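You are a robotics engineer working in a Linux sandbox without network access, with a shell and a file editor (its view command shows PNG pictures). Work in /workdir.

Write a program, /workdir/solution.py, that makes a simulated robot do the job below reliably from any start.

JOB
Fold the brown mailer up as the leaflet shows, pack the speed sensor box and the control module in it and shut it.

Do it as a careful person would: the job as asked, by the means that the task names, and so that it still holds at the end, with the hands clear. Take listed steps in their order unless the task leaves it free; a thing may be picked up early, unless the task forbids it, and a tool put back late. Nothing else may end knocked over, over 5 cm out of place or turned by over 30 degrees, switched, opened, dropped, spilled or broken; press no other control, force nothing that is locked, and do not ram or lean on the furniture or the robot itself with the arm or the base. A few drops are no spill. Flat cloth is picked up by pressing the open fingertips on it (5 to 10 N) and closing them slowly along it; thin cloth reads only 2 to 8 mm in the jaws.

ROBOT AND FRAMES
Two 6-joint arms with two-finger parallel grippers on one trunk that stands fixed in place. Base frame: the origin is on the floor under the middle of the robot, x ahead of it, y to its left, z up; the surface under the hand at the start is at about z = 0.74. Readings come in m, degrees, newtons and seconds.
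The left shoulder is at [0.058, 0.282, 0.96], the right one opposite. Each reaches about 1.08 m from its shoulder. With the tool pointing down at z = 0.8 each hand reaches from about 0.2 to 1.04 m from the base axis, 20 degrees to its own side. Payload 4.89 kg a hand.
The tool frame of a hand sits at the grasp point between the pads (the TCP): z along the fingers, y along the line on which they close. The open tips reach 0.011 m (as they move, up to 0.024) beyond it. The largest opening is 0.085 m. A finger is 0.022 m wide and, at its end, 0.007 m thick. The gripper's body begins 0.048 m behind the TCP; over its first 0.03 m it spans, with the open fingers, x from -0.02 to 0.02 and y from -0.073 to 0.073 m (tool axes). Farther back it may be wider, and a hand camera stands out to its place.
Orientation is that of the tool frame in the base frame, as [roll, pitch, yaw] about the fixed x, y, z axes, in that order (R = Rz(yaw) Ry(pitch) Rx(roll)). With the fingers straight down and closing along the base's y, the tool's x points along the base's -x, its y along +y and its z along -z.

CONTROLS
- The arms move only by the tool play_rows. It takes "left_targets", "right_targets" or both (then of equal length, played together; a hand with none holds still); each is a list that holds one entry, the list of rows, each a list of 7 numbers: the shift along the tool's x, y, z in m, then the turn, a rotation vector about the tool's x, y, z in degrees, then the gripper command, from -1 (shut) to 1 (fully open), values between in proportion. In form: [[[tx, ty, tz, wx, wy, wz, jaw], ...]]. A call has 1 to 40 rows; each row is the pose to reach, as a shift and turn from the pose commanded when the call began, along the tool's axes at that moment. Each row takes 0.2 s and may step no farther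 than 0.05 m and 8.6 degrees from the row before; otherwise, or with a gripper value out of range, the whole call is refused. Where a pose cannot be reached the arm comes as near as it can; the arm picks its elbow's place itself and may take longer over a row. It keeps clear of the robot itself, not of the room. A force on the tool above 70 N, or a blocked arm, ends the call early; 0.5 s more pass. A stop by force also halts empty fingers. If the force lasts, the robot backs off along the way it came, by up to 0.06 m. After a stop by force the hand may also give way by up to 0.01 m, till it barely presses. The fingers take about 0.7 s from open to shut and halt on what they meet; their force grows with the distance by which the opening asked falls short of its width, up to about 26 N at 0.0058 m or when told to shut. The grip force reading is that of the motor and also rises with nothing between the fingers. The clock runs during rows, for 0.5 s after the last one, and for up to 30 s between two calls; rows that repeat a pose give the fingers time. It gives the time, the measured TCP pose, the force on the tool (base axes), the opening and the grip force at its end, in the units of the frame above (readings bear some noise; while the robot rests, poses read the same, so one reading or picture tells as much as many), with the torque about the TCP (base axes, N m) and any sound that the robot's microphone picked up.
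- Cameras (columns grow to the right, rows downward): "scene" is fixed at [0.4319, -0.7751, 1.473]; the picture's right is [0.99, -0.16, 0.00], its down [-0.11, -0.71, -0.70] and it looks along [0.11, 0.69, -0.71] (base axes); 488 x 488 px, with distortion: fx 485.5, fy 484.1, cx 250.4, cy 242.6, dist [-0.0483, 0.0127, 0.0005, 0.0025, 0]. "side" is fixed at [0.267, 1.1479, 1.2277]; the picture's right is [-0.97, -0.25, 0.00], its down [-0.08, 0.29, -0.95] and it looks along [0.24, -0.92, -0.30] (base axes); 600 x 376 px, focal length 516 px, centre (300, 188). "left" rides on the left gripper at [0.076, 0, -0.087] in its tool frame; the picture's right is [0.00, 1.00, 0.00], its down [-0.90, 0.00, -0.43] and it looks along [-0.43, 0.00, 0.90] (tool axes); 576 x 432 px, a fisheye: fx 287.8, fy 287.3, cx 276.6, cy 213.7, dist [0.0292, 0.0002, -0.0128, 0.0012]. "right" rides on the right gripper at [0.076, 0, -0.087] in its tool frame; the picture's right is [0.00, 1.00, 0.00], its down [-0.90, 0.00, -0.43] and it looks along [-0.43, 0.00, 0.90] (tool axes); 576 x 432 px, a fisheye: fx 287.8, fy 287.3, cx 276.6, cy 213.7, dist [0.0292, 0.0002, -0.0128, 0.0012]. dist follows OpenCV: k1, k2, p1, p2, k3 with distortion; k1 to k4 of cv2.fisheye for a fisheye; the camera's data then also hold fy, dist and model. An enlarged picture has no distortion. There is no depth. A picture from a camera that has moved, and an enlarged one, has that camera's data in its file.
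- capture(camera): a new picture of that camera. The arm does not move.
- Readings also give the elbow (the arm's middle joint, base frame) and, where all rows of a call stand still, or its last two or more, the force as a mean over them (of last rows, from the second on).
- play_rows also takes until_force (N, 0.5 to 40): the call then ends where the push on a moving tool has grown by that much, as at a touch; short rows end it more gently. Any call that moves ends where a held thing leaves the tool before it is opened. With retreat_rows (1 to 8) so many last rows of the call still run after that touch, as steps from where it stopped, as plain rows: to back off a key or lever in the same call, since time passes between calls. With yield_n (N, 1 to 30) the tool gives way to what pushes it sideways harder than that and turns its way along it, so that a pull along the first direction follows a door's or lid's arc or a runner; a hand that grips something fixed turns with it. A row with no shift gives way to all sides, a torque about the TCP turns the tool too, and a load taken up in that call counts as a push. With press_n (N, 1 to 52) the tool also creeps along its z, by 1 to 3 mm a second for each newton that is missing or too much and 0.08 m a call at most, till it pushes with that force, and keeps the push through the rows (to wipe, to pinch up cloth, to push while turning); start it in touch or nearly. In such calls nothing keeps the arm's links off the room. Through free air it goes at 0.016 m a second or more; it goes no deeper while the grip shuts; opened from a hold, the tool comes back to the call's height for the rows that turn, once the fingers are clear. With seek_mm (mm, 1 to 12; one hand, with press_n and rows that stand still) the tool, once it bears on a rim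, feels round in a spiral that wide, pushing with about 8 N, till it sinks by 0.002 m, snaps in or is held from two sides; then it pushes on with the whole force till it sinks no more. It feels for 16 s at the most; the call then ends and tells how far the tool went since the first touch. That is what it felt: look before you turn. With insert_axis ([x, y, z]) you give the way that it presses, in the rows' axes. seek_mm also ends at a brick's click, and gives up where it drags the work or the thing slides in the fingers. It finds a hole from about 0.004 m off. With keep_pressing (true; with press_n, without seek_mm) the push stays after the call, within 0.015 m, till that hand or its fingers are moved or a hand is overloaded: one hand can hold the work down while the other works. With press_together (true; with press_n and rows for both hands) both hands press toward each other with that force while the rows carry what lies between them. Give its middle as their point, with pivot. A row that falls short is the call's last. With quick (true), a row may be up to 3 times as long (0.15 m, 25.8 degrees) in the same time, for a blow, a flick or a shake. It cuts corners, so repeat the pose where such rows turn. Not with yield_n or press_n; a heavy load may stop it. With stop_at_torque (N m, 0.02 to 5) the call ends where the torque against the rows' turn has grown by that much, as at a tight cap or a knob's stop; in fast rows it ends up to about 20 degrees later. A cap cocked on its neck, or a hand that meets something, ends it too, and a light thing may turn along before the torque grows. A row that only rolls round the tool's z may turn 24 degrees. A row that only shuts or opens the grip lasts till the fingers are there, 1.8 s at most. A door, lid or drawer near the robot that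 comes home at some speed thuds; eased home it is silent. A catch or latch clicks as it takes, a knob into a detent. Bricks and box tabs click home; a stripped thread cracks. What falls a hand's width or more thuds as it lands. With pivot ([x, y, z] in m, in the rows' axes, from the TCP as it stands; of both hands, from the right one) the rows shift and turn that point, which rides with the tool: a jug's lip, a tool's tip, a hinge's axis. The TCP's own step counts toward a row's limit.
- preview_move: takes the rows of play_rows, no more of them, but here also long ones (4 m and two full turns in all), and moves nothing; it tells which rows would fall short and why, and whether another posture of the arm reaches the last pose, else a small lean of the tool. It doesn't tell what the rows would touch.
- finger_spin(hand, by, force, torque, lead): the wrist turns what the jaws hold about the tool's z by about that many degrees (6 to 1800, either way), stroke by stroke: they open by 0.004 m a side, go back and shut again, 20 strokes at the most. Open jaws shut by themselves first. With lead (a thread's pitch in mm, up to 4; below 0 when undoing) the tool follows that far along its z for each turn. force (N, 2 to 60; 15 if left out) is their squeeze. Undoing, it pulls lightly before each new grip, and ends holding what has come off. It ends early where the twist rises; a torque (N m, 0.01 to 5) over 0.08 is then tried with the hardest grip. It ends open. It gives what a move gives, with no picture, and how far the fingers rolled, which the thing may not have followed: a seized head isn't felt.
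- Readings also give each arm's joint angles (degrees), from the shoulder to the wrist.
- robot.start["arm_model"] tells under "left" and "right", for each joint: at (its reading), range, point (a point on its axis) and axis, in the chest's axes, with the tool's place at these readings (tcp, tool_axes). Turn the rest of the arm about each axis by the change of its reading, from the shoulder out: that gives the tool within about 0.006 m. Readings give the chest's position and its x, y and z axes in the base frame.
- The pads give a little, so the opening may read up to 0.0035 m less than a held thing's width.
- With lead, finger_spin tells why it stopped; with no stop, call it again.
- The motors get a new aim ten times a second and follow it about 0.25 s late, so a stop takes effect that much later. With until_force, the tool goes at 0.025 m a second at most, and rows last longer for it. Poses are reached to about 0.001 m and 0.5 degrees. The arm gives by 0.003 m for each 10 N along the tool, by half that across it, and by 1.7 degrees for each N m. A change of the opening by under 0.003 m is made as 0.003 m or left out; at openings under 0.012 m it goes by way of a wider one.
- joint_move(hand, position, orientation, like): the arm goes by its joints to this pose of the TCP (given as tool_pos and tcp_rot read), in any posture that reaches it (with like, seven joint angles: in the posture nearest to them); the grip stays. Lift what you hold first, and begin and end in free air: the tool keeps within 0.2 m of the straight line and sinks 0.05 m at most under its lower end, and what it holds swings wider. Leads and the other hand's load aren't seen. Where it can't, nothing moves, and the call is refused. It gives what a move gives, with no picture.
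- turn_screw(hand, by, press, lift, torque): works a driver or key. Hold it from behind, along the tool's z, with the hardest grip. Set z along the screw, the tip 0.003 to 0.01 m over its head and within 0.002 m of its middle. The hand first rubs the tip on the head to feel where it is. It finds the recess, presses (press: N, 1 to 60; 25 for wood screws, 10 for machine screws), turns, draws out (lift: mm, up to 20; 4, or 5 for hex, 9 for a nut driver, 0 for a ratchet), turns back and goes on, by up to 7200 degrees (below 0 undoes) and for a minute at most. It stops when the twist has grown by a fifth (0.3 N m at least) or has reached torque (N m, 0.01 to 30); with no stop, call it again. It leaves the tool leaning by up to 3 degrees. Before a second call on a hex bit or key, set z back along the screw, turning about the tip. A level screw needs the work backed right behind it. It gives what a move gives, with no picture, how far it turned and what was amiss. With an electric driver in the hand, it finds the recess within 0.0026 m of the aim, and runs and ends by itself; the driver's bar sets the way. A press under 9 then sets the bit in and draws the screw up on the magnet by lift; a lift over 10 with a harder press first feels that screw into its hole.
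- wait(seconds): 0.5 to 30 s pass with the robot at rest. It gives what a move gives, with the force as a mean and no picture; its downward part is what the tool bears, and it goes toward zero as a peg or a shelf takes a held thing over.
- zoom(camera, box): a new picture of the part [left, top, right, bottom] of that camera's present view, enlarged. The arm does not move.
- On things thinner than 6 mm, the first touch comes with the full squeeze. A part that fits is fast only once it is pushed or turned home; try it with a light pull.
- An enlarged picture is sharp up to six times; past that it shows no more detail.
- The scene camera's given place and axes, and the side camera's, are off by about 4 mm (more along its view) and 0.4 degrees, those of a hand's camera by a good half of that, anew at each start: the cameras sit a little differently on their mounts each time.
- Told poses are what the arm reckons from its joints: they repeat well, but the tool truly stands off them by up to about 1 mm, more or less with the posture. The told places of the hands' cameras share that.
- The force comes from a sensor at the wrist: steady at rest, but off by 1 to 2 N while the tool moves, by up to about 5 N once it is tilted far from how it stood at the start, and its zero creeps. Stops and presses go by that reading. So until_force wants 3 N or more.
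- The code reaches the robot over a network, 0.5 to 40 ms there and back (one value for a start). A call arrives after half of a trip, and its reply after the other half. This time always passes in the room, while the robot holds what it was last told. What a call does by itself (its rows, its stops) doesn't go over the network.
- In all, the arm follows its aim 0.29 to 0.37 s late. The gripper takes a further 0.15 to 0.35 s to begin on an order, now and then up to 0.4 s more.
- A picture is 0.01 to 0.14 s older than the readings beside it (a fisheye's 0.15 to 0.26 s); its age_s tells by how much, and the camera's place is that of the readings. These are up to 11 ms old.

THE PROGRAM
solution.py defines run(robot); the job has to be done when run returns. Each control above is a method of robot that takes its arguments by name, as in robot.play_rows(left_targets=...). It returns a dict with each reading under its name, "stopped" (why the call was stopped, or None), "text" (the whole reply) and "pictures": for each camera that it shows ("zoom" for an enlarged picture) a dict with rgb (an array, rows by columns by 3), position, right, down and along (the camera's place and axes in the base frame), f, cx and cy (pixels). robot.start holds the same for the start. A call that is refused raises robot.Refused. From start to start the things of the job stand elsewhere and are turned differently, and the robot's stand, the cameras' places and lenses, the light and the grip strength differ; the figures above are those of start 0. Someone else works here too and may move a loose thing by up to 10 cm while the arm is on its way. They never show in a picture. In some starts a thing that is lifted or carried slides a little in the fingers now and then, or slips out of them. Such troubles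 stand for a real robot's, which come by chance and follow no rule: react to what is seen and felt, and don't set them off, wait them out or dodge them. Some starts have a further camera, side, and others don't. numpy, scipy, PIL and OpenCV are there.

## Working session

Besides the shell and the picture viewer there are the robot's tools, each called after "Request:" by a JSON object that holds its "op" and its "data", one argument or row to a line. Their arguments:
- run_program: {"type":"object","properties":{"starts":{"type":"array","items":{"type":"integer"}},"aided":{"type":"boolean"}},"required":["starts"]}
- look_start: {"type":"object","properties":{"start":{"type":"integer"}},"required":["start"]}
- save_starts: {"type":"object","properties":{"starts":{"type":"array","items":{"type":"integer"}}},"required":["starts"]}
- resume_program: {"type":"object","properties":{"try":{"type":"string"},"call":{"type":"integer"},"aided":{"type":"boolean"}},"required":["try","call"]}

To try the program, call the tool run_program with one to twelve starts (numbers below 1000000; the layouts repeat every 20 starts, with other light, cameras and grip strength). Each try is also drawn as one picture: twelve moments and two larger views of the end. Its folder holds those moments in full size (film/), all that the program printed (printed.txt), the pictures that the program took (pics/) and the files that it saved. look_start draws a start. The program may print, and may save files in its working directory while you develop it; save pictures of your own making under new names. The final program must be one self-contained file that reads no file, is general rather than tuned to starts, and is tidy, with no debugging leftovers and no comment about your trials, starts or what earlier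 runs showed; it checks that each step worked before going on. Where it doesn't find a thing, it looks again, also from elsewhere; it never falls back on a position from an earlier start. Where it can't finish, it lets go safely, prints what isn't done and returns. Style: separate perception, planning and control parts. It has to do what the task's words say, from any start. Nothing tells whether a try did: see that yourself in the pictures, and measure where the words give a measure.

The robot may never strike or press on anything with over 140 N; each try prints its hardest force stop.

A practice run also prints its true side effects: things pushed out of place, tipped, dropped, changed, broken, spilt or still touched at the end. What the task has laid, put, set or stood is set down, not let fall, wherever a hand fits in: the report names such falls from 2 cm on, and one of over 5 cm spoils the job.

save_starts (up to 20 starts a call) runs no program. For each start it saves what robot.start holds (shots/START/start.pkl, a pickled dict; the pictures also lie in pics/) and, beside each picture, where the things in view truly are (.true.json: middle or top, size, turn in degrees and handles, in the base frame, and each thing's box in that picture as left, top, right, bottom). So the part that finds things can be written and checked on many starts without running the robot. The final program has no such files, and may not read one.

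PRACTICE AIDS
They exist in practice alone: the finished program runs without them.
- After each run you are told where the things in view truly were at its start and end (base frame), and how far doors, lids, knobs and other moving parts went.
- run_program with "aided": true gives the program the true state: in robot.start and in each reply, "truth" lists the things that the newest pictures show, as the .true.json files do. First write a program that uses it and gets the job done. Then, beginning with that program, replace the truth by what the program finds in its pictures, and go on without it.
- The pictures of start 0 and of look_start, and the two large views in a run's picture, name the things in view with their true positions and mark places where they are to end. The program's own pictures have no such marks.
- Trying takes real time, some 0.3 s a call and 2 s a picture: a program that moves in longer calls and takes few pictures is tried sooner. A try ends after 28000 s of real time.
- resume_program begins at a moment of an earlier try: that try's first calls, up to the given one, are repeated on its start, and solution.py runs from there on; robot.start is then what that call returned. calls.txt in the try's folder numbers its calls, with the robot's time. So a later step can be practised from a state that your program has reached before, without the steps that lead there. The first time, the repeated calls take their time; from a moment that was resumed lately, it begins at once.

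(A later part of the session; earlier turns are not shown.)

```bash
cd /workdir && cat src/ctrl.py src/job.py
```

```text
# ======================================================================================
# Control
# ======================================================================================

LOWEST_AZIMUTH = {'left': -45, 'right': 45}


class Trouble(Exception):
    """A step did not go as planned."""


def angle_between(axes, other):
    return np.degrees(Rotation.from_matrix(axes.T @ other).magnitude())


def rows_through(pose, path, step, turn):
    """Poses from pose along path, no more than step and turn apart."""
    rows = []
    for goal in path:
        twist = Rotation.from_matrix(pose.axes.T @ goal.axes).as_rotvec(degrees=True)
        count = int(max(np.linalg.norm(goal.at - pose.at) / step, np.linalg.norm(twist) / turn) - 1e-6) + 1
        rows += [Pose(pose.at + (goal.at - pose.at) * share, pose.axes @ rotation(*twist * share),
                      pose.gap + (goal.gap - pose.gap) * share) for share in np.arange(1, count + 1) / count]
        pose = goal
    return rows


def leans_of(axes, hand):
    """The inverse of attitude(), with the azimuth in the range that this hand's wrist covers."""
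    up = -axes[:, 2]
    level = np.hypot(up[0], up[1])
    lean = up[:2] / max(level, 1e-9) * np.degrees(np.arctan2(level, up[2]))
    x = rotation(lean[1], -lean[0], 0) @ axes[:, 0]
    return vec(*lean, (np.degrees(np.arctan2(x[1], x[0])) - LOWEST_AZIMUTH[hand]) % 360 + LOWEST_AZIMUTH[hand])


class Arms:
    """Both arms, in the base frame. It keeps track of the poses that the robot was last told."""

    def __init__(self, robot):
        self.robot, self.reading = robot, robot.start
        self.aims = {hand: self.sensed(hand) for hand in HANDS}
        self.mounts = {hand: np.zeros(6) for hand in HANDS}
        self.clicks = 0

    def sensed(self, hand):
        axes = Rotation.from_euler('xyz', self.reading[f'{hand}_tcp_rot'], degrees=True).as_matrix()
        return Pose(1000 * vec(*self.reading[f'{hand}_tool_pos']), axes, 1000 * self.reading[f'{hand}_gripper_width'])

    def force(self, hand):
        return vec(*self.reading[f'{hand}_wrist_force'])

    def rebase(self, hand):
        self.aims[hand] = opened(self.sensed(hand), self.aims[hand].gap)

    def view(self, hand):
        picture = self.robot.capture(camera=hand)['pictures'][hand]
        return View(hand, picture, {name: self.sensed(name) for name in HANDS}, self.mounts[hand])

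    def move(self, paths, step=30, turn=8, carrying=False, **options):
        """Plays each hand's path. True if a touch, asked for by until_force, ended it."""
        rows = {hand: rows_through(self.aims[hand], path, step, turn) for hand, path in paths.items()}
        count = max(map(len, rows.values()))
        rows = {hand: own + own[-1:] * (count - len(own)) for hand, own in rows.items()}
        for first in range(0, count, 40):
            batch = {hand: own[first:first + 40] for hand, own in rows.items()}
            stopped = self.play(batch, options)
            if stopped and 'held thing' in stopped and not carrying:
                rest = {hand: own[first + self.nearest(hand, batch[hand]):] for hand, own in rows.items()}
                return self.move(rest, step, turn, **options)
            if stopped and 'until_force' in options and 'held thing' not in stopped:
                return True
            if stopped:
                raise Trouble(f'the move was stopped: {stopped}')
        return False

    def nearest(self, hand, poses):
        return int(np.argmin([np.linalg.norm(pose.at - self.aims[hand].at) for pose in poses]))

    def play(self, batch, options):
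        targets = {}
        for hand, poses in batch.items():
            at, axes, _ = self.aims[hand]
            targets[f'{hand}_targets'] = [[
                np.r_[axes.T @ (pose.at - at) / 1000, Rotation.from_matrix(axes.T @ pose.axes).as_rotvec(degrees=True),
                      np.clip(2 * pose.gap / WIDE_OPEN - 1, -1, 1)].tolist() for pose in poses]]
        try:
            self.reading = self.robot.play_rows(**targets, **options)
        except self.robot.Refused as refusal:
            raise Trouble(f'the move was refused: {refusal}') from None
        self.clicks += 'click' in self.reading['text']
        stopped = self.reading['stopped']
        for hand, poses in batch.items():
            self.aims[hand] = poses[-1]
            unexplained = np.linalg.norm(self.sensed(hand).at - poses[-1].at) - np.linalg.norm(self.force(hand)) / 1.8
            if stopped or unexplained > 3:
                self.rebase(hand)
            if not stopped and unexplained > 12:
                stopped = f'the {hand} hand fell short'
        return stopped

    def fly(self, goals, height):
        """Up to height, across while the hand turns, and down to the goal."""
        paths = {}
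        for hand, goal in goals.items():
            start = self.aims[hand]
            level = max(height, start.at[2], goal.at[2])
            first, last = (np.r_[pose.at[:2], level, leans_of(pose.axes, hand)] for pose in (start, goal))
            count = int(max(np.linalg.norm((last - first)[:3]) / 40, np.linalg.norm((last - first)[3:]) / 7.5)) + 1
            across = [Pose(row[:3], attitude(*row[3:]), goal.gap) for row in np.linspace(first, last, count + 1)[1:]]
            paths[hand] = [start._replace(at=first[:3]), *across, goal, goal]
        self.move(paths, step=45, turn=8.4)
        for hand, goal in goals.items():
            sensed = self.sensed(hand)
            if np.linalg.norm(sensed.at - goal.at) > 1.5 or angle_between(sensed.axes, goal.axes) > 0.8:
                self.rebase(hand)


class Hand:
    """One hand, told in a frame on the table. A mirrored hand plays the mirror image of what it is told."""

    def __init__(self, arms, name, frame, mirror):
        self.arms, self.name, self.frame, self.mirror = arms, name, frame, mirror

    def to_base(self, pose):
        at, axes, gap = mirrored(pose) if self.mirror else pose
        return Pose(self.frame.to_base(at), self.frame.axes @ axes, gap)

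    def from_base(self, pose):
        pose = Pose(self.frame.from_base(pose.at), self.frame.axes.T @ pose.axes, pose.gap)
        return mirrored(pose) if self.mirror else pose

    @property
    def aim(self):
        return self.from_base(self.arms.aims[self.name])

    @property
    def actual(self):
        return self.from_base(self.arms.sensed(self.name))

    @property
    def force(self):
        return self.frame.axes.T @ self.arms.force(self.name) * vec(-1 if self.mirror else 1, 1, 1)

    def move(self, *path, **options):
        return self.arms.move({self.name: [self.to_base(pose) for pose in path]}, **options)

    def fly(self, goal, height=0):
        self.arms.fly({self.name: self.to_base(goal)}, self.frame.origin[2] + height)

    def close(self, gap=0):
        self.move(opened(self.aim, gap), opened(self.aim, gap))
        return self.actual.gap

    def release(self, gap):
        self.move(opened(self.aim, gap), opened(self.aim, gap))
        self.arms.rebase(self.name)

    def press(self, pose, force):
        """From above pose, comes down on it and bears on it with force. Gives the depth of the aim."""
        self.move(shifted(pose, dz=8), step=15)
        unloaded, depth = self.force[2], min(force / 4, 6)
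        for _ in range(4):
            self.move(shifted(pose, dz=-depth), step=3)
            felt = self.force[2] - unloaded
            if felt > 0.9 * force:
                return depth
            depth += min((force - felt) / max(felt / depth, 3), 6)
        raise Trouble('the fingertips found nothing firm to hold')

    def lift_off(self):
        self.move(shifted(self.aim, dz=16), step=4)
        self.move(shifted(self.aim, dz=70))


# ======================================================================================
# The job
# ======================================================================================

ANY_ANGLE = {name: (-70, 170) for name in PANELS if name != 'base'}
SURVEYS = (((500, 220, 28), (500, 220, 0)), ((560, 400, 20), (600, 140, -10)))


class Unfinished(Exception):
    """A step failed for good."""


def expect(condition, complaint):
    if not condition:
        raise Trouble(complaint)


def over_fold_for(rest):
    """How far a crease has to be bent to spring back to rest."""
    return rest / 0.6 + 14


class Job:
    def __init__(self, robot):
        self.arms = Arms(robot)
        self.height = TABLE_HEIGHT
        self.edge = self.station = self.mailer = None
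        self.places, self.views, self.unsettled, self.bent = {}, [], {}, {}
        self.packed = []

    def steps(self):
        """(what, how, arguments) in the leaflet's order."""
        return [
            ('find the mailer and the things to pack', self.survey),
            ('lay the blank straight at the table\'s edge', self.place_blank),
            ('measure the cameras against the blank', self.calibrate),
            ('raise the tuck flap off the table', self.pry, 'tuck', 'right'),
            *((f'raise the {side} inner wall off the table', self.pry, 'inner', side) for side in ('right', 'left')),
            ('raise the lid off the table', self.lift_lid),
            ('fold the front wall up', self.fold_front),
            ('fold the back wall up', self.fold_back),
            *((f'fold the {side} ears in', self.fold_ears, side) for side in ('right', 'left')),
            ('stand the back wall upright', self.stand_back_wall),
            *((f'roll the {side} side wall and lock its tab', self.lock_side, side) for side in HANDS),
            ('bend the lid back', self.bend_lid_back),
            *((f'pack the {item.name}', self.pack, item) for item in ITEMS),
            ('fold the wings and the tuck flap', self.fold_lid_flaps),
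            ('shut the lid', self.shut),
        ]

    # ---- Hands and eyes

    def hand(self, name):
        """A hand in the mailer's frame."""
        return Hand(self.arms, name, self.mailer.frame, name == 'left')

    def free_hand(self, name):
        """A hand in the table's frame."""
        return Hand(self.arms, name, Frame(UP * self.height, 0), False)

    def stand(self, pose):
        """The hands go to a pose at the working place and to its mirror image."""
        self.arms.fly({name: Hand(self.arms, name, self.station, name == 'left').to_base(pose) for name in HANDS},
                      self.height + 270)

    def views_from(self, pose):
        self.stand(pose)
        return [self.arms.view(name) for name in HANDS]

    def look(self, expected=None):
        """Both hands stand back and the model is fitted afresh, with the creases that were worked on."""
        self.views = self.views_from(watch_pose())
        guess = Mailer(self.mailer.frame, {**self.mailer.angles, **(expected or {})})
        mailer = self.fitted(guess)
        for reach, yaws in ((160, np.arange(-45, 46, 3)), (260, np.arange(0, 360, 4))):
            if misfit(mailer, self.views) > 0.03:
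                found = self.fitted(search_mailer(guess, self.views, reach, yaws))
                mailer = min(mailer, found, key=lambda option: misfit(option, self.views))
        expect(misfit(mailer, self.views) < 0.1, 'the mailer does not look as it should')
        self.mailer, self.unsettled = mailer, {}
        return mailer.angles

    def fitted(self, mailer):
        creases = list(self.unsettled)
        mailer = fit_mailer(mailer, self.views, creases)
        if creases:
            mailer = fit_mailer(scan_creases(mailer, self.views, self.unsettled), self.views, creases)
        return mailer

    def confirm(self, hand):
        """Before hand touches the mailer, the other hand checks that it still lies where it did."""
        expect(misfit(self.mailer, [self.arms.view(OTHER[hand.name])]) < 0.05, 'the mailer has been moved')

    def hold(self, name, pose, force):
        hand = self.hand(name)
        hand.fly(shifted(pose, dz=50))
        self.confirm(hand)
        hand.press(pose, force)
        return hand

    def pinch_front(self, name):
        hand, pose = self.hand(name), pinch_on_front()
        hand.fly(backed(pose, 70))
        self.confirm(hand)
        hand.move(pose, step=12)
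        expect(1 < hand.close() < 6, 'the front wall is not between the fingers')
        return hand

    @staticmethod
    def let_go(hand):
        hand.release(36)
        hand.move(backed(hand.aim, 80), step=20)

    def retreat(self):
        """Each hand that is near the table opens a little and draws back along its fingers."""
        for name in HANDS:
            hand = self.free_hand(name)
            if hand.actual.at[2] < 220:
                hand.release(min(WIDE_OPEN, hand.actual.gap + 12))
                hand.move(backed(hand.aim, 20), step=5)
                hand.move(backed(hand.aim, 80), step=20)

    # ---- Finding things and making room

    def survey(self):
        views = []
        for poses in SURVEYS:
            for pose in poses:
                self.arms.fly({name: self.free_hand(name).to_base(survey_pose(name, *pose)) for name in HANDS}, 0)
                views += [self.arms.view(name) for name in HANDS]
            self.edge = self.edge or find_table_edge(views, self.height)
            if self.edge is None:
                continue
            self.station = working_frame(self.edge, self.height)
            middle = vec(self.edge + 180, 0, self.height)
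            for item in ITEMS:
                if item not in self.packed:
                    self.places[item] = find_item_on_table(item, views, self.edge, self.height)
            if self.mailer is None:
                blank = fit_mailer(search_mailer(Mailer(Frame(middle, 0), {}), views, 260, np.arange(0, 360, 4)), views)
                self.mailer = blank if misfit(blank, views) < 0.1 else None
            if self.mailer and all(self.places.values()):
                self.views = views
                return
        raise Trouble('not everything is in sight')

    def is_placed(self):
        frame = self.mailer.frame
        u, v, _ = self.station.from_base(frame.origin)
        return abs(u) < 25 and abs(v) < 5 and abs(wrapped(frame.yaw - self.station.yaw)) < 2

    def place_blank(self):
        for _ in range(8):
            route = blank_route(self.mailer.frame, self.station, self.edge)
            in_the_way = [item for item in ITEMS if is_in_the_way(self.places[item].origin, route)]
            if in_the_way:
                self.park(in_the_way[0], route)
            elif self.is_placed():
                return
            else:
                self.drag(route)
        raise Trouble('the blank does not come to its place')

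    def drag(self, route):
        paths, end = drag_paths(route, self.edge)
        self.stand(watch_pose())
        for name in HANDS:
            hand = self.free_hand(name)
            hand.fly(shifted(paths[name][0], dz=50))
            if name == HANDS[0]:
                self.confirm(hand)
            depth = hand.press(paths[name][0], 10)
            paths[name] = [hand.to_base(shifted(pose, dz=-depth)) for pose in paths[name]]
        self.arms.move(paths, step=15)
        self.arms.move({name: [shifted(path[-1], dz=height) for height in (4, 8, 12, 40)] for name, path in paths.items()})
        self.mailer = Mailer(end, self.mailer.angles)
        self.look()

    def calibrate(self):
        views = [view for pose in (*calibration_poses(), watch_pose()) for view in self.views_from(pose)]
        self.mailer = fit_mailer(self.mailer, views, mounts=self.arms.mounts)
        expect(misfit(self.mailer, views) < 0.02, 'the pictures of the blank disagree')

    # ---- The items

    def pick(self, item):
        """Takes an item from the table, after a close look, and lifts it just clear."""
        for _ in range(4):
            if self.places[item] is None:
                self.survey()
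            place = self.places[item]
            hand = self.free_hand('left' if place.origin[1] > 0 else 'right')
            outward = -90 * SIDE[hand.name]
            grip = over_item(place.origin - UP * self.height, outward + wrapped(place.yaw - outward, 180), item.width)
            if np.linalg.norm((hand.aim.at - grip.at)[:2]) < 15 and hand.aim.at[2] < 160:
                break
            hand.fly(opened(shifted(grip, dz=110), WIDE_OPEN))
            self.places[item] = find_item(item, [self.arms.view(hand.name)], place.origin, 120)
        else:
            raise Trouble(f'the {item.name} does not keep its place')
        grip = opened(grip, item.width + 26)
        hand.move(shifted(grip, dz=35))
        expect(not hand.move(grip, step=5, until_force=8), f'the fingers met something beside the {item.name}')
        expect(abs(hand.close(item.width - 5) - item.width) < 3.5, f'the {item.name} is not in the fingers')
        hand.move(shifted(hand.aim, dz=12), step=6, carrying=True)
        return hand

    def park(self, item, route):
        spots = [spot for spot in parking_places(self.places[item].origin, route, self.edge)
                 if is_bare_table(self.views, vec(*spot[:2], self.height), 55)]
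        spot = (spots or parking_places(self.places[item].origin, route, self.edge))[0]
        hand = self.pick(item)
        hand.move(hand.aim._replace(at=vec(*spot[:2], hand.aim.at[2])), step=20, carrying=True)
        hand.move(shifted(hand.aim, dz=-12), step=4, until_force=5)
        hand.release(item.width + 26)
        hand.move(opened(shifted(hand.aim, dz=110), WIDE_OPEN))
        self.places[item] = find_item(item, [self.arms.view(hand.name)], spot, 120)
        expect(self.places[item], f'the {item.name} is not where it was set down')
        hand.move(shifted(hand.aim, dz=150))

    def pack(self, item):
        rest = CARD + sum(other.height for other in self.packed) + item.height
        hand = self.hand(self.pick(item).name)
        inside = opened(over_item(vec(0, -5, max(rest + 2, 21 + GRIP_DEPTH)), 0, item.width), item.width - 5)
        above = shifted(inside, dz=90 - inside.at[2] + tip_reach(item.width) - GRIP_DEPTH)
        beside = shifted(above, du=190)
        hand.move(shifted(beside, dz=hand.aim.at[2] - beside.at[2]), step=25, carrying=True)
        self.confirm(hand)
        hand.move(beside, above, step=25, carrying=True)
        expect(not hand.move(inside, step=5, until_force=10, carrying=True), f'the {item.name} does not go in')
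        hand.release(item.width + 5)
        hand.move(shifted(hand.aim, dz=90), step=20)
        hand.move(opened(shifted(hand.aim, dz=40), WIDE_OPEN))
        found = find_item(item, [self.arms.view(hand.name)], self.mailer.frame.to_base(vec(0, 0, rest)), 35)
        expect(found, f'the {item.name} is not seen in the mailer')
        self.packed.append(item)
        self.look()

    # ---- Folding

    def pry(self, flap, side):
        name = flap if flap == 'tuck' else f'{side} inner'
        holder = self.hold(OTHER[side], HOLD_ON_LID if flap == 'tuck' else HOLD_ON_FAR_WALL, 28)
        hand, out = self.hand(side), crease({}, FLAPS[flap][0])[1]
        beside = on_flap_edge(flap, 0, -8)
        hand.fly(shifted(beside, dz=30))
        hand.move(shifted(beside, dz=5), step=12)
        hand.move(shifted(beside, dz=-3), step=2)
        table = hand.actual.at[2] - beside.at[2]
        hand.move(*(shifted(on_flap_edge(flap, 0, squeeze), dz=table - 2.5) for squeeze in (-8, 4)), step=2)
        rim = out * ((hand.actual.at - on_flap_edge(flap, 0, 0).at) @ out)
        self.unsettled = {name: (0, 60)}
        hand.move(*(shifted(on_flap_edge(flap, angle, 5), *rim[:2], table - 2.5 * max(0, 1 - angle / 5))
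                    for angle in steps(0, 60 if flap == 'tuck' else 65, 5)))
        hand.move(*(shifted(hand.aim, *(out + 0.3 * UP) * distance) for distance in (5, 10, 20, 30)))
        holder.lift_off()
        expect(self.look({name: 25})[name] > 14, 'the flap stayed down')

    def lift_lid(self):
        holder, hand = self.hold('left', HOLD_FOR_LIFT, 34), self.hand('right')
        path = lid_lift_path(108)
        first = path[0][1]
        hand.fly(shifted(first, du=25, dz=25))
        hand.move(shifted(first, du=22, dz=3), shifted(first, du=18), step=5)
        self.unsettled = {'back': (0, 90), 'lid': (-10, 50), 'tuck': (10, 70)}
        hand.move(*(pose for _, pose in path), step=15)
        hand.move(*(pose for angle, pose in path[::-1] if angle >= 45))
        hand.move(shifted(hand.aim, 90, 20, 10))
        holder.lift_off()
        expect(self.look({'back': 50, 'lid': 3, 'tuck': 31})['back'] > 35, 'the lid stayed down')

    def over_fold(self, hand, name, pose_at):
        """From 150 degrees on, pushes until the wall, felt by the fingertips, is bent far enough to rest upright."""
        goal = 160 if name not in self.bent else self.bent[name] + (88 - self.mailer.angles[name]) / 0.6
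        told = 150
        for _ in range(4):
            self.bent[name] = wall_angle_at(name, opened(hand.actual, 0))
            if self.bent[name] > goal - 1.5 or told >= 185:
                break
            further = min(told + min(15, 1.1 * (goal - self.bent[name])), 185)
            hand.move(*map(pose_at, steps(told, further, 3)[1:]))
            told = further
        hand.move(*map(pose_at, steps(told, 108, 5)))

    def fold_front(self):
        holder, hand = self.hold('left', HOLD_ON_BASE, 48), self.hand('right')
        first = max(0, self.mailer.angles.get('front', 0) - 15)
        hand.fly(shifted(on_front(first), dv=-12, dz=30))
        hand.move(shifted(on_front(first), dv=-10), on_front(first), step=5)
        self.unsettled = {'front': (0, 120), 'left front ear': (-60, 10), 'right front ear': (-60, 10)}
        hand.move(*map(on_front, steps(first, 150, 4)))
        self.over_fold(hand, 'front', on_front)
        hand.move(*map(on_front, steps(108, 75, 5)))
        hand.move(shifted(hand.aim, dv=-10, dz=60))
        holder.lift_off()
        angle = self.look({'front': 86, 'left front ear': -32, 'right front ear': -32})['front']
        expect(angle > 79, f'the front wall rests at {angle:.0f} degrees')

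    def fold_back(self):
        holder, hand = self.hold('left', HOLD_ON_SIDE_FLAP, 44), self.hand('right')
        first = min(self.mailer.angles['back'] - 8, 75)
        hand.fly(shifted(on_back(first), 220, 30, 20))
        hand.move(shifted(on_back(first), 60, 40, 10), on_back(first))
        self.unsettled = {'back': (40, 120), 'lid': (-20, 40), 'tuck': (10, 70), 'front': (70, 100),
                          'left back ear': (-60, 10), 'right back ear': (-60, 10)}
        hand.move(*map(on_back, np.r_[steps(first, 88, 4), steps(90, 108, 2), steps(112, 150, 4)]))
        self.over_fold(hand, 'back', on_back)
        hand.move(shifted(hand.aim, dv=70, dz=10))
        holder.lift_off()
        angle = self.look({'back': 88, 'left back ear': -29, 'right back ear': -29})['back']
        expect(angle > 80, f'the back wall rests at {angle:.0f} degrees')

    def fold_ears(self, side):
        holder, hand = self.pinch_front(OTHER[side]), self.hand(side)
        names = [f'{side} back ear', f'{side} front ear']
        self.unsettled = {'back': (60, 100), 'front': (70, 100), **{name: (-40, 100) for name in names}}
        for wall, last, entry in (('back', 165, (40, 10, 40)), ('front', 160, (0, -10, 40))):
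            path = ear_path(wall, last)
            hand.fly(shifted(path[0][1], *entry), 190)
            hand.move(*(pose for _, pose in path), step=15)
            hand.move(*(pose for angle, pose in path[::-1] if angle > 62))
            hand.move(backed(hand.aim, 70))
        self.let_go(holder)
        angles = self.look({'back': 78, **dict.fromkeys(names, 82)})
        expect(min(angles[name] for name in names) > 55, 'an ear still stands out')

    def stand_back_wall(self):
        holder, hand = self.pinch_front('right'), self.hand('left')
        first = self.mailer.angles['back'] - 15
        hand.fly(shifted(behind_lid(first), du=150))
        self.unsettled = {'back': (60, 100), 'lid': (-20, 40)}
        hand.move(*map(behind_lid, steps(first, 98, 5)))
        hand.move(behind_lid(78), shifted(behind_lid(78), du=150))
        self.let_go(holder)
        expect(self.look({'back': 90})['back'] > 83, 'the back wall leans outward')

    def lock_side(self, side):
        holder, hand = self.pinch_front(OTHER[side]), self.hand(side)
        path, clicks = side_path(), self.arms.clicks
        hand.fly(shifted(path[0], du=20, dz=40))
        hand.move(shifted(path[0], du=15, dz=6), step=15)
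        hand.move(path[0], step=5)
        self.unsettled = {f'{side} outer': (0, 95), f'{side} top': (0, 100), f'{side} inner': (10, 110), 'back': (70, 100)}
        hand.move(*path, step=15)
        hand.move(on_ridge(28, 15, 82), on_ridge(38, 13, 70), step=8, turn=5)
        hand.move(on_ridge(38, 13, 54), step=3)
        hand.close()
        hand.move(on_ridge(38, 0, 46), step=2)
        for height in steps(44, 38, 2):
            if self.arms.clicks > clicks or hand.force[2] > 52:
                break
            hand.move(on_ridge(38, 0, height), step=2)
        hand.move(on_ridge(38, 0, 62), step=4)
        hand.release(30)
        hand.move(backed(hand.aim, 90))
        self.let_go(holder)
        locked = {name: angle for name, angle in TRAY.items() if name.startswith(side)}
        expect(self.look(locked)[f'{side} outer'] > 82, 'the side wall sprang open')

    def bend_lid_back(self):
        holder, hand = self.pinch_front('left'), self.hand('right')
        first = self.mailer.angles['lid'] + 9
        hand.fly(shifted(before_lid(first), du=110, dz=20))
        self.unsettled = {'lid': (-70, 20), 'tuck': (10, 70)}
        hand.move(*map(before_lid, steps(first, -86, 6)))
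        hand.move(*map(before_lid, steps(-80, -25, 8)))
        hand.move(shifted(hand.aim, du=110, dz=20))
        self.let_go(holder)
        expect(self.look({'lid': -41})['lid'] < -25, 'the lid is still over the box')

    def fold_lid_flaps(self):
        lid = self.mailer.angles['lid']
        left, right, path = self.hand('left'), self.hand('right'), wing_path(lid)
        left.fly(backed(across_lid(lid, 44), 100))
        self.confirm(left)
        right.fly(backed(path[0][1], 70))
        left.move(across_lid(lid, 44), step=15)
        expect(1 < left.close() < 12, 'the lid is not between the fingers')
        self.unsettled = {'lid': (-70, 0), 'tuck': (20, 100), 'left wing': (0, 130), 'right wing': (0, 130)}
        self.squeeze_wing(right, lid, path)
        left.release(44)
        left.move(backed(left.aim, 85), backed(path[0][1], 60))
        self.squeeze_wing(left, lid, path)
        self.leave_wing(right, path)
        right.fly(backed(on_tuck(lid, 5), 40), 220)
        right.move(*(on_tuck(lid, angle) for angle in np.r_[steps(5, 122, 7), steps(115, 40, 10)]))
        right.move(shifted(right.aim, du=100, dz=30))
        self.leave_wing(left, path)
        angles = self.look({'tuck': 59, 'left wing': 103, 'right wing': 103})
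        expect(min(angles['left wing'], angles['right wing']) > 88 and angles['tuck'] > 45, 'a flap of the lid sprang back')

    @staticmethod
    def squeeze_wing(hand, lid, path):
        hand.move(path[0][1], step=20)
        hand.move(*(pose for _, pose in path))
        hand.move(across_lid(lid, 6, 1.5), across_lid(lid, 0, 1.5), step=4)

    @staticmethod
    def leave_wing(hand, path):
        hand.release(path[-1][1].gap)
        hand.move(*(pose for angle, pose in path[::-1] if angle > 70))
        hand.move(backed(hand.aim, 80))

    def shut(self):
        holder, hand = self.hold('left', hold_on_side_wall(), 20), self.hand('right')
        path = shut_path(self.mailer.angles['lid'] - 17)
        hand.fly(shifted(path[0], dz=70))
        hand.move(path[0], step=20)
        self.unsettled = {'lid': (-40, 95), 'tuck': (40, 110)}
        hand.move(*path[1:16])
        hand.move(*path[16:], step=12, turn=4)
        hand.move(shifted(path[-1], dz=-4), step=2)
        hand.move(shifted(path[-1], dz=70), step=10)
        holder.lift_off()
        angles = self.look({'lid': 91, 'tuck': 88})
        expect(angles['lid'] > 85 and angles['tuck'] > 78, 'the lid is not shut')

    # ---- The whole

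    def attempt(self, what, how, *arguments):
        """Does a step; after trouble the hands draw back, look again and try it anew."""
        for tries in range(3):
            try:
                if tries:
                    self.retreat()
                    if self.mailer:
                        self.look()
                return how(*arguments)
            except Trouble as trouble:
                print(f'Trouble while trying to {what}: {trouble}.')
        raise Unfinished

    def run(self):
        remaining = self.steps()
        try:
            while remaining:
                self.attempt(*remaining[0])
                remaining.pop(0)
            print('The mailer is folded, packed and shut.')
        except Unfinished:
            try:
                self.retreat()
            except Trouble as trouble:
                print(f'The hands could not draw back fully: {trouble}.')
            print('Not done: ' + '; '.join(what for what, *_ in remaining) + '.')


def run(robot):
    Job(robot).run()
```

```bash
cd /workdir && cat src/see.py; cat src/dbg.py; cat m.py; cat dev/trail.py; ls; ls runs 2>/dev/null | tail
```

```text
# ======================================================================================
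# Perception
# ======================================================================================

Mailer = namedtuple('Mailer', 'frame angles')
CARD_TINT = 0.40


def hand_spheres(pose, with_body):
    """Spheres (centre, radius) that cover a gripper."""
    spheres = [((0, s * (pose.gap / 2 + 6), z), 15) for s in (-1, 1) for z in steps(tip_reach(pose.gap) - 8, -30, 10)]
    spheres += [((0, s * y, -50), 24) for s in (-1, 1) for y in (0, 30, 55)]
    if with_body:
        spheres += [((0, 0, z), 60) for z in range(-80, -300, -40)] + [((80, 0, -100), 32)]
    return [(pose.at + pose.axes @ vec(*centre), radius) for centre, radius in spheres]


class View:
    """A picture from a hand's fisheye, with its colours measured against the table's.

    tint is log(red / blue): 0 on the table, a little more on the floor, most on card.
    evidence is 1 on card, -1 where there is none, and 0 where a hand or darkness hides the answer.
    """

    def __init__(self, hand, picture, hand_poses, mount):
        self.hand, self.mount = hand, mount
        self.place = 1000 * vec(*picture['position'])
        self.axes = Rotation.from_matrix([picture[k] for k in ('right', 'down', 'along')]).as_matrix()
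        self.focal, self.centre = vec(picture['f'], picture['fy']), vec(picture['cx'], picture['cy'])
        self.distortion = np.r_[picture['dist'][::-1], 1]
        colour = cv2.GaussianBlur(picture['rgb'].astype(np.float32), (0, 0), 0.7) + 4
        tint = np.log(colour[..., 0] / colour[..., 2])
        clear = self.clear_of(hand_poses, tint.shape)
        lit = clear & (colour.mean(2) > 60)
        table = lit & (abs(tint - np.percentile(tint[lit], 20)) < 0.04)
        self.colour = colour / np.median(colour[table], 0)
        self.tint = tint - np.median(tint[table])
        self.seen = (clear & (self.colour.mean(2) > 0.2)).astype(np.float32)
        self.evidence = np.clip((self.tint - CARD_TINT) / 0.08, -1, 1) * self.seen

    def clear_of(self, hand_poses, shape):
        clear = np.ones(shape, np.uint8)
        for hand, pose in hand_poses.items():
            for centre, radius in hand_spheres(pose, hand != self.hand):
                ray = centre - self.place
                if ray @ self.axes[2] > 0:
                    size = self.focal[0] * np.arcsin(min(1, radius / np.linalg.norm(ray)))
                    cv2.circle(clear, [int(c) for c in self.project(centre)], int(size) + 3, 0, -1)
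        return clear > 0

    def project(self, points, mount=None):
        """Pixels of base-frame points. mount is how the camera sits off its told place: a shift and a turn."""
        mount = self.mount if mount is None else mount
        rays = ((points - self.place) @ self.axes.T - mount[:3]) @ rotation(*mount[3:])
        radius = np.hypot(rays[..., 0], rays[..., 1]) + 1e-9
        angle = np.minimum(np.arctan2(radius, rays[..., 2]), 1.5)
        return rays[..., :2] * (angle * np.polyval(self.distortion, angle ** 2) / radius)[..., None] * self.focal + self.centre

    def from_above(self, layer, centre, reach, cell):
        """A layer of the picture laid on the level plane through centre: columns along x, rows along y."""
        return sample(layer, self.project(plan_points(centre, reach, cell)))


def plan_points(centre, reach, cell):
    ticks = np.arange(-round(reach / cell), round(reach / cell) + 1) * cell
    x, y = np.meshgrid(ticks, ticks)
    return centre + np.stack([x, y, 0 * x], -1)


def sample(layer, pixels):
    pixels = pixels.astype(np.float32)
    return cv2.remap(layer, pixels[..., 0], pixels[..., 1], cv2.INTER_LINEAR)


def fill_hull(canvas, points, value=1):
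    cv2.fillConvexPoly(canvas, cv2.convexHull(np.round(points.reshape(-1, 2) * 8).astype(np.int32)), value, shift=3)


def best_match(plan, centre, cell, pattern, yaws, method):
    """The best score of a pattern on a plan around centre, and the frame of the pattern's middle there."""
    size, best = len(plan), (-np.inf, None)
    for yaw in yaws:
        turn = cv2.getRotationMatrix2D(((size - 1) / 2, (size - 1) / 2), float(yaw), 1)
        scores = cv2.matchTemplate(cv2.warpAffine(plan, turn, (size, size)), pattern, method)
        _, score, _, peak = cv2.minMaxLoc(scores)
        if score > best[0]:
            offset = (vec(*peak) - (vec(*scores.shape[::-1]) - 1) / 2) * cell
            best = score, Frame(Frame(centre, yaw).to_base(vec(*offset, 0)), yaw)
    return best


def find_table_edge(views, height):
    """The x of the table's front edge, or None."""
    centre, reach, cell, found = vec(400, 0, height), 450, 2, []
    for view in views:
        tint, seen = (view.from_above(layer, centre, reach, cell) for layer in (view.tint, view.seen))
        table = (seen > 0.99) & (abs(tint) < 0.13)
        floor = (seen > 0.99) & (tint > 0.15) & (tint < CARD_TINT)
        for table_row, floor_row in zip(table, floor):
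            starts = np.flatnonzero(np.convolve(table_row, np.ones(20), 'valid') == 20)
            if len(starts) and starts[0] > 12 and floor_row[starts[0] - 12:starts[0] - 2].all():
                found.append(centre[0] - reach + (starts[0] - 0.5) * cell)
    return float(np.median(found)) if len(found) > 50 else None


def item_pattern(item, cell):
    half = np.ceil(vec(item.length / 2 + 6, item.width / 2 + 6) / cell).astype(int)
    fine = np.full(((2 * half[1] + 1) * 4, (2 * half[0] + 1) * 4, 3), 0.92, np.float32)
    for *corners, colour in item.patches:
        (x0, y0), (x1, y1) = np.round((np.reshape(corners, (2, 2)) / cell + half + 0.5) * 4).astype(int)
        fine[y0:y1, x0:x1] = colour
    return cv2.GaussianBlur(cv2.resize(fine, None, fx=0.25, fy=0.25, interpolation=cv2.INTER_AREA) - 1, (0, 0), 0.8)


def match_item(item, view, near, reach, allowed=None):
    """The score and the frame of the middle of an item's top, sought around near and at its height."""
    layer = (view.colour - 1) * (view.seen * (view.evidence < 0))[..., None]

    def match(centre, span, cell, yaws, mask=None):
        plan = view.from_above(layer, centre, span, cell)
        if mask:
            plan *= mask(plan_points(centre, span, cell))[..., None]
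        plan += np.random.default_rng(0).normal(0, 0.03, plan.shape).astype(np.float32)
        return best_match(plan, centre, cell, item_pattern(item, cell), yaws, cv2.TM_CCOEFF_NORMED)

    _, frame = match(near, reach + 65, 3, range(0, 360, 10), allowed)
    _, frame = match(frame.origin, 85, 1, frame.yaw + np.r_[steps(-8, 8, 2), steps(172, 188, 2)])
    return match(frame.origin, 70, 1, frame.yaw + steps(-1.5, 1.5, 0.6))


def find_item(item, views, near, reach, allowed=None):
    """The frame of an item's top, or None if no view shows it."""
    score, frame = max((match_item(item, view, near, reach, allowed) for view in views), key=lambda match: match[0])
    return frame if score > 0.65 else None


def find_item_on_table(item, views, edge, height):
    return find_item(item, views, vec(edge + 200, 0, height + item.height), 560,
                     lambda points: (points[..., 0] > edge) & (points[..., 0] < edge + 440))


def is_bare_table(views, centre, reach):
    for view in views:
        tint, seen = (view.from_above(layer, centre, reach, 4) for layer in (view.tint, view.seen))
        if ((seen > 0.99) & (abs(tint) < 0.1)).mean() > 0.97:
            return True
    return False


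def outline_samples():
    """Points along the outline of each panel on both faces of the card, and whose neighbours they are."""
    flat, following = {}, []
    for name, (_, _, _, outline) in PANELS.items():
        corners = np.array(outline, float)
        rim = np.vstack([np.linspace(a, b, int(np.linalg.norm(b - a) / 6) + 1, endpoint=False)
                         for a, b in zip(corners, np.roll(corners, -1, 0))])
        flat[name] = np.stack([np.c_[rim, np.full(len(rim), z)] for z in (-CARD / 2, CARD / 2)], 1)
        following += list(len(following) + np.roll(np.arange(len(rim)), -1))
    return flat, np.array(following)


RIMS, FOLLOWING = outline_samples()
RIM_ENDS = np.cumsum([len(rim) for rim in RIMS.values()])[:-1]


def rim_points(mailer):
    """The outline samples in the base frame: sample, face, coordinate."""
    placed = fold(mailer.angles)
    return mailer.frame.to_base(np.vstack([rim @ placed[name][0].T + placed[name][1] for name, rim in RIMS.items()]))


def silhouette(pixels, shape):
    mask = np.zeros(shape, np.float32)
    for panel in np.split(pixels, RIM_ENDS):
        fill_hull(mask, panel)
    return mask


def overlap(mailer, views):
    points = rim_points(mailer)
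    return sum((silhouette(view.project(points), view.tint.shape) * view.evidence).sum() for view in views)


def misfit(mailer, views):
    """The share of the mailer's area in the pictures that disagrees with this model of it."""
    points, wrong, area = rim_points(mailer), 0, 1e-6
    for view in views:
        mask = silhouette(view.project(points), view.tint.shape)
        core, near, around = (change(mask, np.ones((size, size), np.uint8))
                              for change, size in ((cv2.erode, 5), (cv2.dilate, 5), (cv2.dilate, 31)))
        wrong += (core * (view.evidence < -0.5)).sum() + ((around - near) * (view.evidence > 0.5)).sum()
        area += (mask * view.seen).sum()
    return wrong / area if area > 2000 else 1.0


def search_mailer(mailer, views, reach, yaws):
    """The mailer moved to where its outline best covers the card that is seen within reach."""
    cell, half = 5, 70
    centre, best = mailer.frame.origin, []
    points = rim_points(mailer)
    groups = [[view] for view in views] if mailer.angles else [views]
    for group in groups:
        eye = group[0].place
        cast = eye + (points - eye) * ((eye[2] - centre[2]) / (eye[2] - points[..., 2]))[..., None]
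        mask = silhouette(mailer.frame.from_base(cast)[..., :2] / cell + half, (2 * half + 1,) * 2)
        pattern = 2 * mask - cv2.dilate(mask, np.ones((13, 13), np.uint8))
        plan = sum(view.from_above(view.evidence, centre, reach + half * cell, cell) for view in group)
        _, frame = best_match(np.clip(plan, -1, 1), centre, cell, pattern, mailer.frame.yaw + yaws, cv2.TM_CCORR)
        best.append(Mailer(frame, mailer.angles))
    return max(best, key=lambda found: overlap(found, views))


def scan_creases(mailer, views, spans):
    """Each crease in turn is set to the angle in its span that covers the most card; ties keep the old angle."""
    for name, (low, high) in spans.items():
        old = mailer.angles.get(name, 0.0)
        options = [Mailer(mailer.frame, {**mailer.angles, name: a}) for a in (old, *steps(low, high, 6))]
        mailer = max(options, key=lambda option: overlap(option, views) - abs(option.angles[name] - old))
    return mailer


def outline_edges(view, points, reach):
    """For the samples on the model's silhouette: sample, face, outward normal and the card's edge in the picture."""
    pixels = view.project(points)
    mask = silhouette(pixels, view.tint.shape)
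    middle = pixels.mean(1)
    along = middle[FOLLOWING] - middle[np.argsort(FOLLOWING)]
    across = along[:, ::-1] * (1, -1) / (np.linalg.norm(along, axis=1, keepdims=True) + 1e-9)
    index, normal = np.tile(np.arange(len(pixels)), 2), np.vstack([across, -across])
    face = np.einsum('nfc,nc->nf', pixels[index], normal).argmax(1)
    start = pixels[index, face]

    def profile(layer, offsets):
        return sample(layer, start[:, None] + normal[:, None] * offsets[:, None])

    usable = (profile(mask, vec(2, 3.5, 5)).max(1) < 0.1) & (np.linalg.norm(along[index], axis=1) > 2.5)
    offsets = np.arange(-reach - 2, reach + 2.1, 0.5)
    tint, seen = profile(view.tint, offsets), profile(view.seen, offsets) > 0.99
    inside, outside = tint[:, :-8], tint[:, 8:]
    is_edge = (inside > CARD_TINT) & (outside < CARD_TINT) & (inside - outside > 0.15) & seen[:, :-8] & seen[:, 8:]
    drop = np.where(is_edge, tint[:, 3:-5] - tint[:, 5:-3], -1) - 0.003 * abs(offsets[4:-4])
    rows, peak = np.arange(len(index)), drop.argmax(1)
    window = tint[rows[:, None], peak[:, None] + np.arange(9)]
    share = (window - window[:, -1:]) / np.maximum(window[:, :1] - window[:, -1:], 0.1)
    distance = offsets[peak] + 0.5 * (np.clip(share, 0, 1).sum(1) - 0.5)
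    keep = usable & is_edge[rows, peak]
    return index[keep], face[keep], normal[keep], (start + normal * distance[:, None])[keep]


def fit_mailer(mailer, views, creases=(), mounts=None):
    """Place, turn and the named creases fitted to the card's edges. Given mounts are fitted too, in place."""
    hands = sorted(mounts or ())
    start = np.r_[mailer.frame.origin[:2], mailer.frame.yaw, [mailer.angles.get(name, 0.0) for name in creases],
                  np.zeros(6 * len(hands))]
    spread = np.r_[30, 30, 10, [4] * len(creases), [0.7, 0.7, 1, 0.1, 0.1, 0.1] * len(hands)]

    def unpack(x):
        frame = Frame(vec(*x[:2], mailer.frame.origin[2]), x[2])
        return (Mailer(frame, {**mailer.angles, **dict(zip(creases, x[3:]))}),
                dict(zip(hands, x[3 + len(creases):].reshape(-1, 6))))

    def residuals(x, edges):
        model, offsets = unpack(x)
        points = rim_points(model)
        return np.concatenate([((view.project(points[index, face], offsets.get(view.hand)) - target) * normal).sum(1)
                               for view, (index, face, normal, target) in zip(views, edges)])

    x = start.copy()
    for reach in (12, 10, 7, 5, 3, 3):
        points = rim_points(unpack(x)[0])
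        edges = [outline_edges(view, points, reach) for view in views]
        misses = residuals(x, edges)
        slope = np.transpose([(residuals(x + nudge, edges) - misses) / 0.01 for nudge in 0.01 * np.eye(len(x))])
        change = np.zeros(len(x))
        for _ in range(5):
            weighted = slope.T / (1 + ((misses + slope @ change) / (reach / 4)) ** 2)
            change = np.linalg.solve(weighted @ slope + np.diag(spread ** -2), (start - x) / spread ** 2 - weighted @ misses)
        x += change
        for hand, offset in unpack(x)[1].items():
            mounts[hand][:] = offset
    return unpack(x)[0]


# ---- dev only
import pickle, time
np.set_printoptions(precision=1,suppress=True,linewidth=200)
TRUTH={}; LOG=[]; NAMES={'tuck flap':'tuck','left wall top':'left top','right wall top':'right top','left lid wing':'left wing','right lid wing':'right wing'}
def short(n): return n.replace('left ','L').replace('right ','R').replace('front ear','fe').replace('back ear','be')
class Spy:
    def __init__(s,robot): s.r=robot; s.start=robot.start; s.Refused=robot.Refused; s.n=0; s.maxf=0; s.trail=[]
    def __getattr__(s,k):
        def call(**a):
            r=getattr(s.r,k)(**a); s.n+=1
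            for t in r.get('truth') or []:
                n=t['name'].replace('brown mailer ',''); n=NAMES.get(n,n); TRUTH[n[:-5] if n.endswith(' wall') else n]=dict(t,n=s.n)
            if k=='play_rows':
                extra=[l for l in r['text'].split('\n') if not l.startswith(('t: ','left','right','chest'))]
                if extra: print(f'   [{s.n}] NOTE',' '.join(extra)[:160])
                s.t=r['t']; s.maxf=max(s.maxf,*(np.linalg.norm(r[h+'_wrist_force']) for h in HANDS))
                s.trail.append((s.n,r['t'],{h:(r[h+'_tool_pos'],r[h+'_tcp_rot'],r[h+'_gripper_width'],r[h+'_wrist_force']) for h in HANDS}))
            return r
        return call
def true_frame(n0):
    P=[];Q=[]
    for k,q in(('brown mailer',(0,0)),('left outer',(-88,0)),('right outer',(88,0)),('back',(0,51.5)),('front',(0,-51.5))):
        if k in TRUTH and TRUTH[k]['n']>n0: P.append(TRUTH[k].get('pivot',TRUTH[k]['centre'])[:2]); Q.append(q)
    if len(P)<2: return None
    P=1000*np.array(P)@[1,1j]; Q=np.array(Q)@[1,1j]; r=((P-P.mean())*np.conj(Q-Q.mean())).sum(); r/=abs(r); o=P.mean()-r*Q.mean()
    return Frame([o.real,o.imag,740],np.degrees(np.angle(r)))
class DJob(Job):
    def report(s,tag,names=()):
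        spy=s.arms.robot; f=s.mailer.frame; t=true_frame(spy.n-2); o=f'  [{spy.n}] {tag} at {s.station.from_base(f.origin)[:2]} {wrapped(f.yaw+90):.1f} mis {misfit(s.mailer,s.views):.3f}'
        if t: o+=f' err {t.from_base(f.origin)[:2]} {wrapped(f.yaw-t.yaw):.1f}'
        for n in PANELS:
            tr=TRUTH.get(n,{}); fresh=tr.get('n',-9)>spy.n-2; a=s.mailer.angles.get(n,0)
            if n in names or (fresh and abs(tr.get('now',a)-a)>5): o+=f" {short(n)}={a:.0f}"+(f"/{tr['now']:.0f}" if fresh else '')+('' if n in names else '!')
        print(o)
    def look(s,expected=None):
        names=list(s.unsettled); pre=dict(mailer=(s.mailer.frame.origin,s.mailer.frame.yaw,dict(s.mailer.angles)),expected=expected,unsettled=dict(s.unsettled),mounts={h:m.copy() for h,m in s.arms.mounts.items()})
        try: return super().look(expected)
        finally:
            s.report('look',names); LOG.append(dict(pre,n=s.arms.robot.n,truth=dict(TRUTH),poses={h:tuple(s.arms.sensed(h)) for h in HANDS}))
    def confirm(s,hand):
        v=s.arms.view(OTHER[hand.name]); m=misfit(s.mailer,[v])
        if m>.015: print(f'  [{s.arms.robot.n}] confirm {m:.3f}')
        expect(m<0.05,'the mailer has been moved')
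    def over_fold(s,hand,name,pose_at):
        super().over_fold(hand,name,pose_at); print('  bent',s.bent[name])
    def survey(s):
        super().survey(); s.report(f'edge {s.edge}')
    def calibrate(s):
        super().calibrate(); s.views=[s.arms.view(h) for h in HANDS]; s.report('cal '+' '.join(str(m*[1,1,1,10,10,10]) for m in s.arms.mounts.values()))
    def steps(s):
        return super().steps()[FIRST:LAST]
    def attempt(s,what,how,*a):
        spy=s.arms.robot; spy.maxf=0; k=[x[0] for x in Job.steps(s)].index(what)
        st=dict(k=k,n=spy.n,edge=s.edge,height=s.height,mailer=s.mailer and (s.mailer.frame.origin.tolist(),float(s.mailer.frame.yaw),{a:float(b) for a,b in s.mailer.angles.items()}),
                places={i.name:p and (p.origin.tolist(),float(p.yaw)) for i,p in s.places.items()},packed=[i.name for i in s.packed],mounts={h:m.tolist() for h,m in s.arms.mounts.items()},
                aims={h:(p.at.tolist(),p.axes.tolist(),float(p.gap)) for h,p in s.arms.aims.items()})
        STATES[k]=st
        try: return super().attempt(what,how,*a)
        finally:
            print(f'{k} {what[:22]} t={getattr(spy,"t",0):.0f} F={spy.maxf:.0f}'); pickle.dump(dict(states=STATES,log=LOG,trail=spy.trail),open('dbg.pkl','wb'))
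STATES={}
def run(robot):
    spy=Spy(robot); j=DJob(spy); st=RESUME
    if st:
        spy.n=st['n']; j.edge=st['edge']; j.height=st['height']; j.station=working_frame(j.edge,j.height); j.mailer=Mailer(Frame(*st['mailer'][:2]),st['mailer'][2])
        by={i.name:i for i in ITEMS}; j.places={by[n]:p and Frame(*p) for n,p in st['places'].items()}; j.packed=[by[n] for n in st['packed']]
        for h in HANDS: j.arms.mounts[h][:]=st['mounts'][h]; j.arms.aims[h]=Pose(np.array(st['aims'][h][0]),np.array(st['aims'][h][1]),st['aims'][h][2])
    j.run()
#!/usr/bin/env python3
"""./m.py [final | LAST | RUN STEP [LAST]]  -> solution.py"""
import sys,glob,pickle,py_compile,os
os.chdir('/workdir'); a=sys.argv[1:]
s=''.join(open(f'src/{f}.py').read() for f in('head','see','plan','ctrl','job'))
if a!=['final']:
    st=None; first=0; last=None
    if len(a)==1: last=int(a[0])
    if len(a)>=2:
        d=glob.glob(f'runs/{int(a[0]):03d}_*')[0]; first=int(a[1]); st=pickle.load(open(d+'/dbg.pkl','rb'))['states'][first]; last=int(a[2]) if len(a)>2 else None
        print('resume',d.split('/')[1],'call',st['n'])
    s+=open('src/dbg.py').read()+f'FIRST,LAST,RESUME={first},{last},{st!r}\n'
    if os.path.exists('src/extra.py'): s+=open('src/extra.py').read()
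open('solution.py','w').write(s); py_compile.compile('solution.py',doraise=True)
import pickle,sys,glob,numpy as np
np.set_printoptions(precision=1,suppress=True,linewidth=200)
d=pickle.load(open(f'/workdir/runs/{int(sys.argv[1]):03d}_start{sys.argv[2]}/dbg.pkl','rb')); a,b=int(sys.argv[3]),int(sys.argv[4]); hs=sys.argv[5:] or ['left','right']
for n,t,H in d['trail']:
    if a<=n<=b: print(n,round(t,1),*[f"| {h[0]} {np.array(H[h][0])*1000-[0,0,740]} w={H[h][2]*1000:.1f} F={np.array(H[h][3])}" for h in hs])
__pycache__
b.sh
dev
m.py
mont.py
pics
runs
shots
solution.py
src
start0
tr.py
v
031_start0
032_start0
033_start0
034_start0
035_start0
036_start1
036_start11
036_start3
037_start1
037_start11
```

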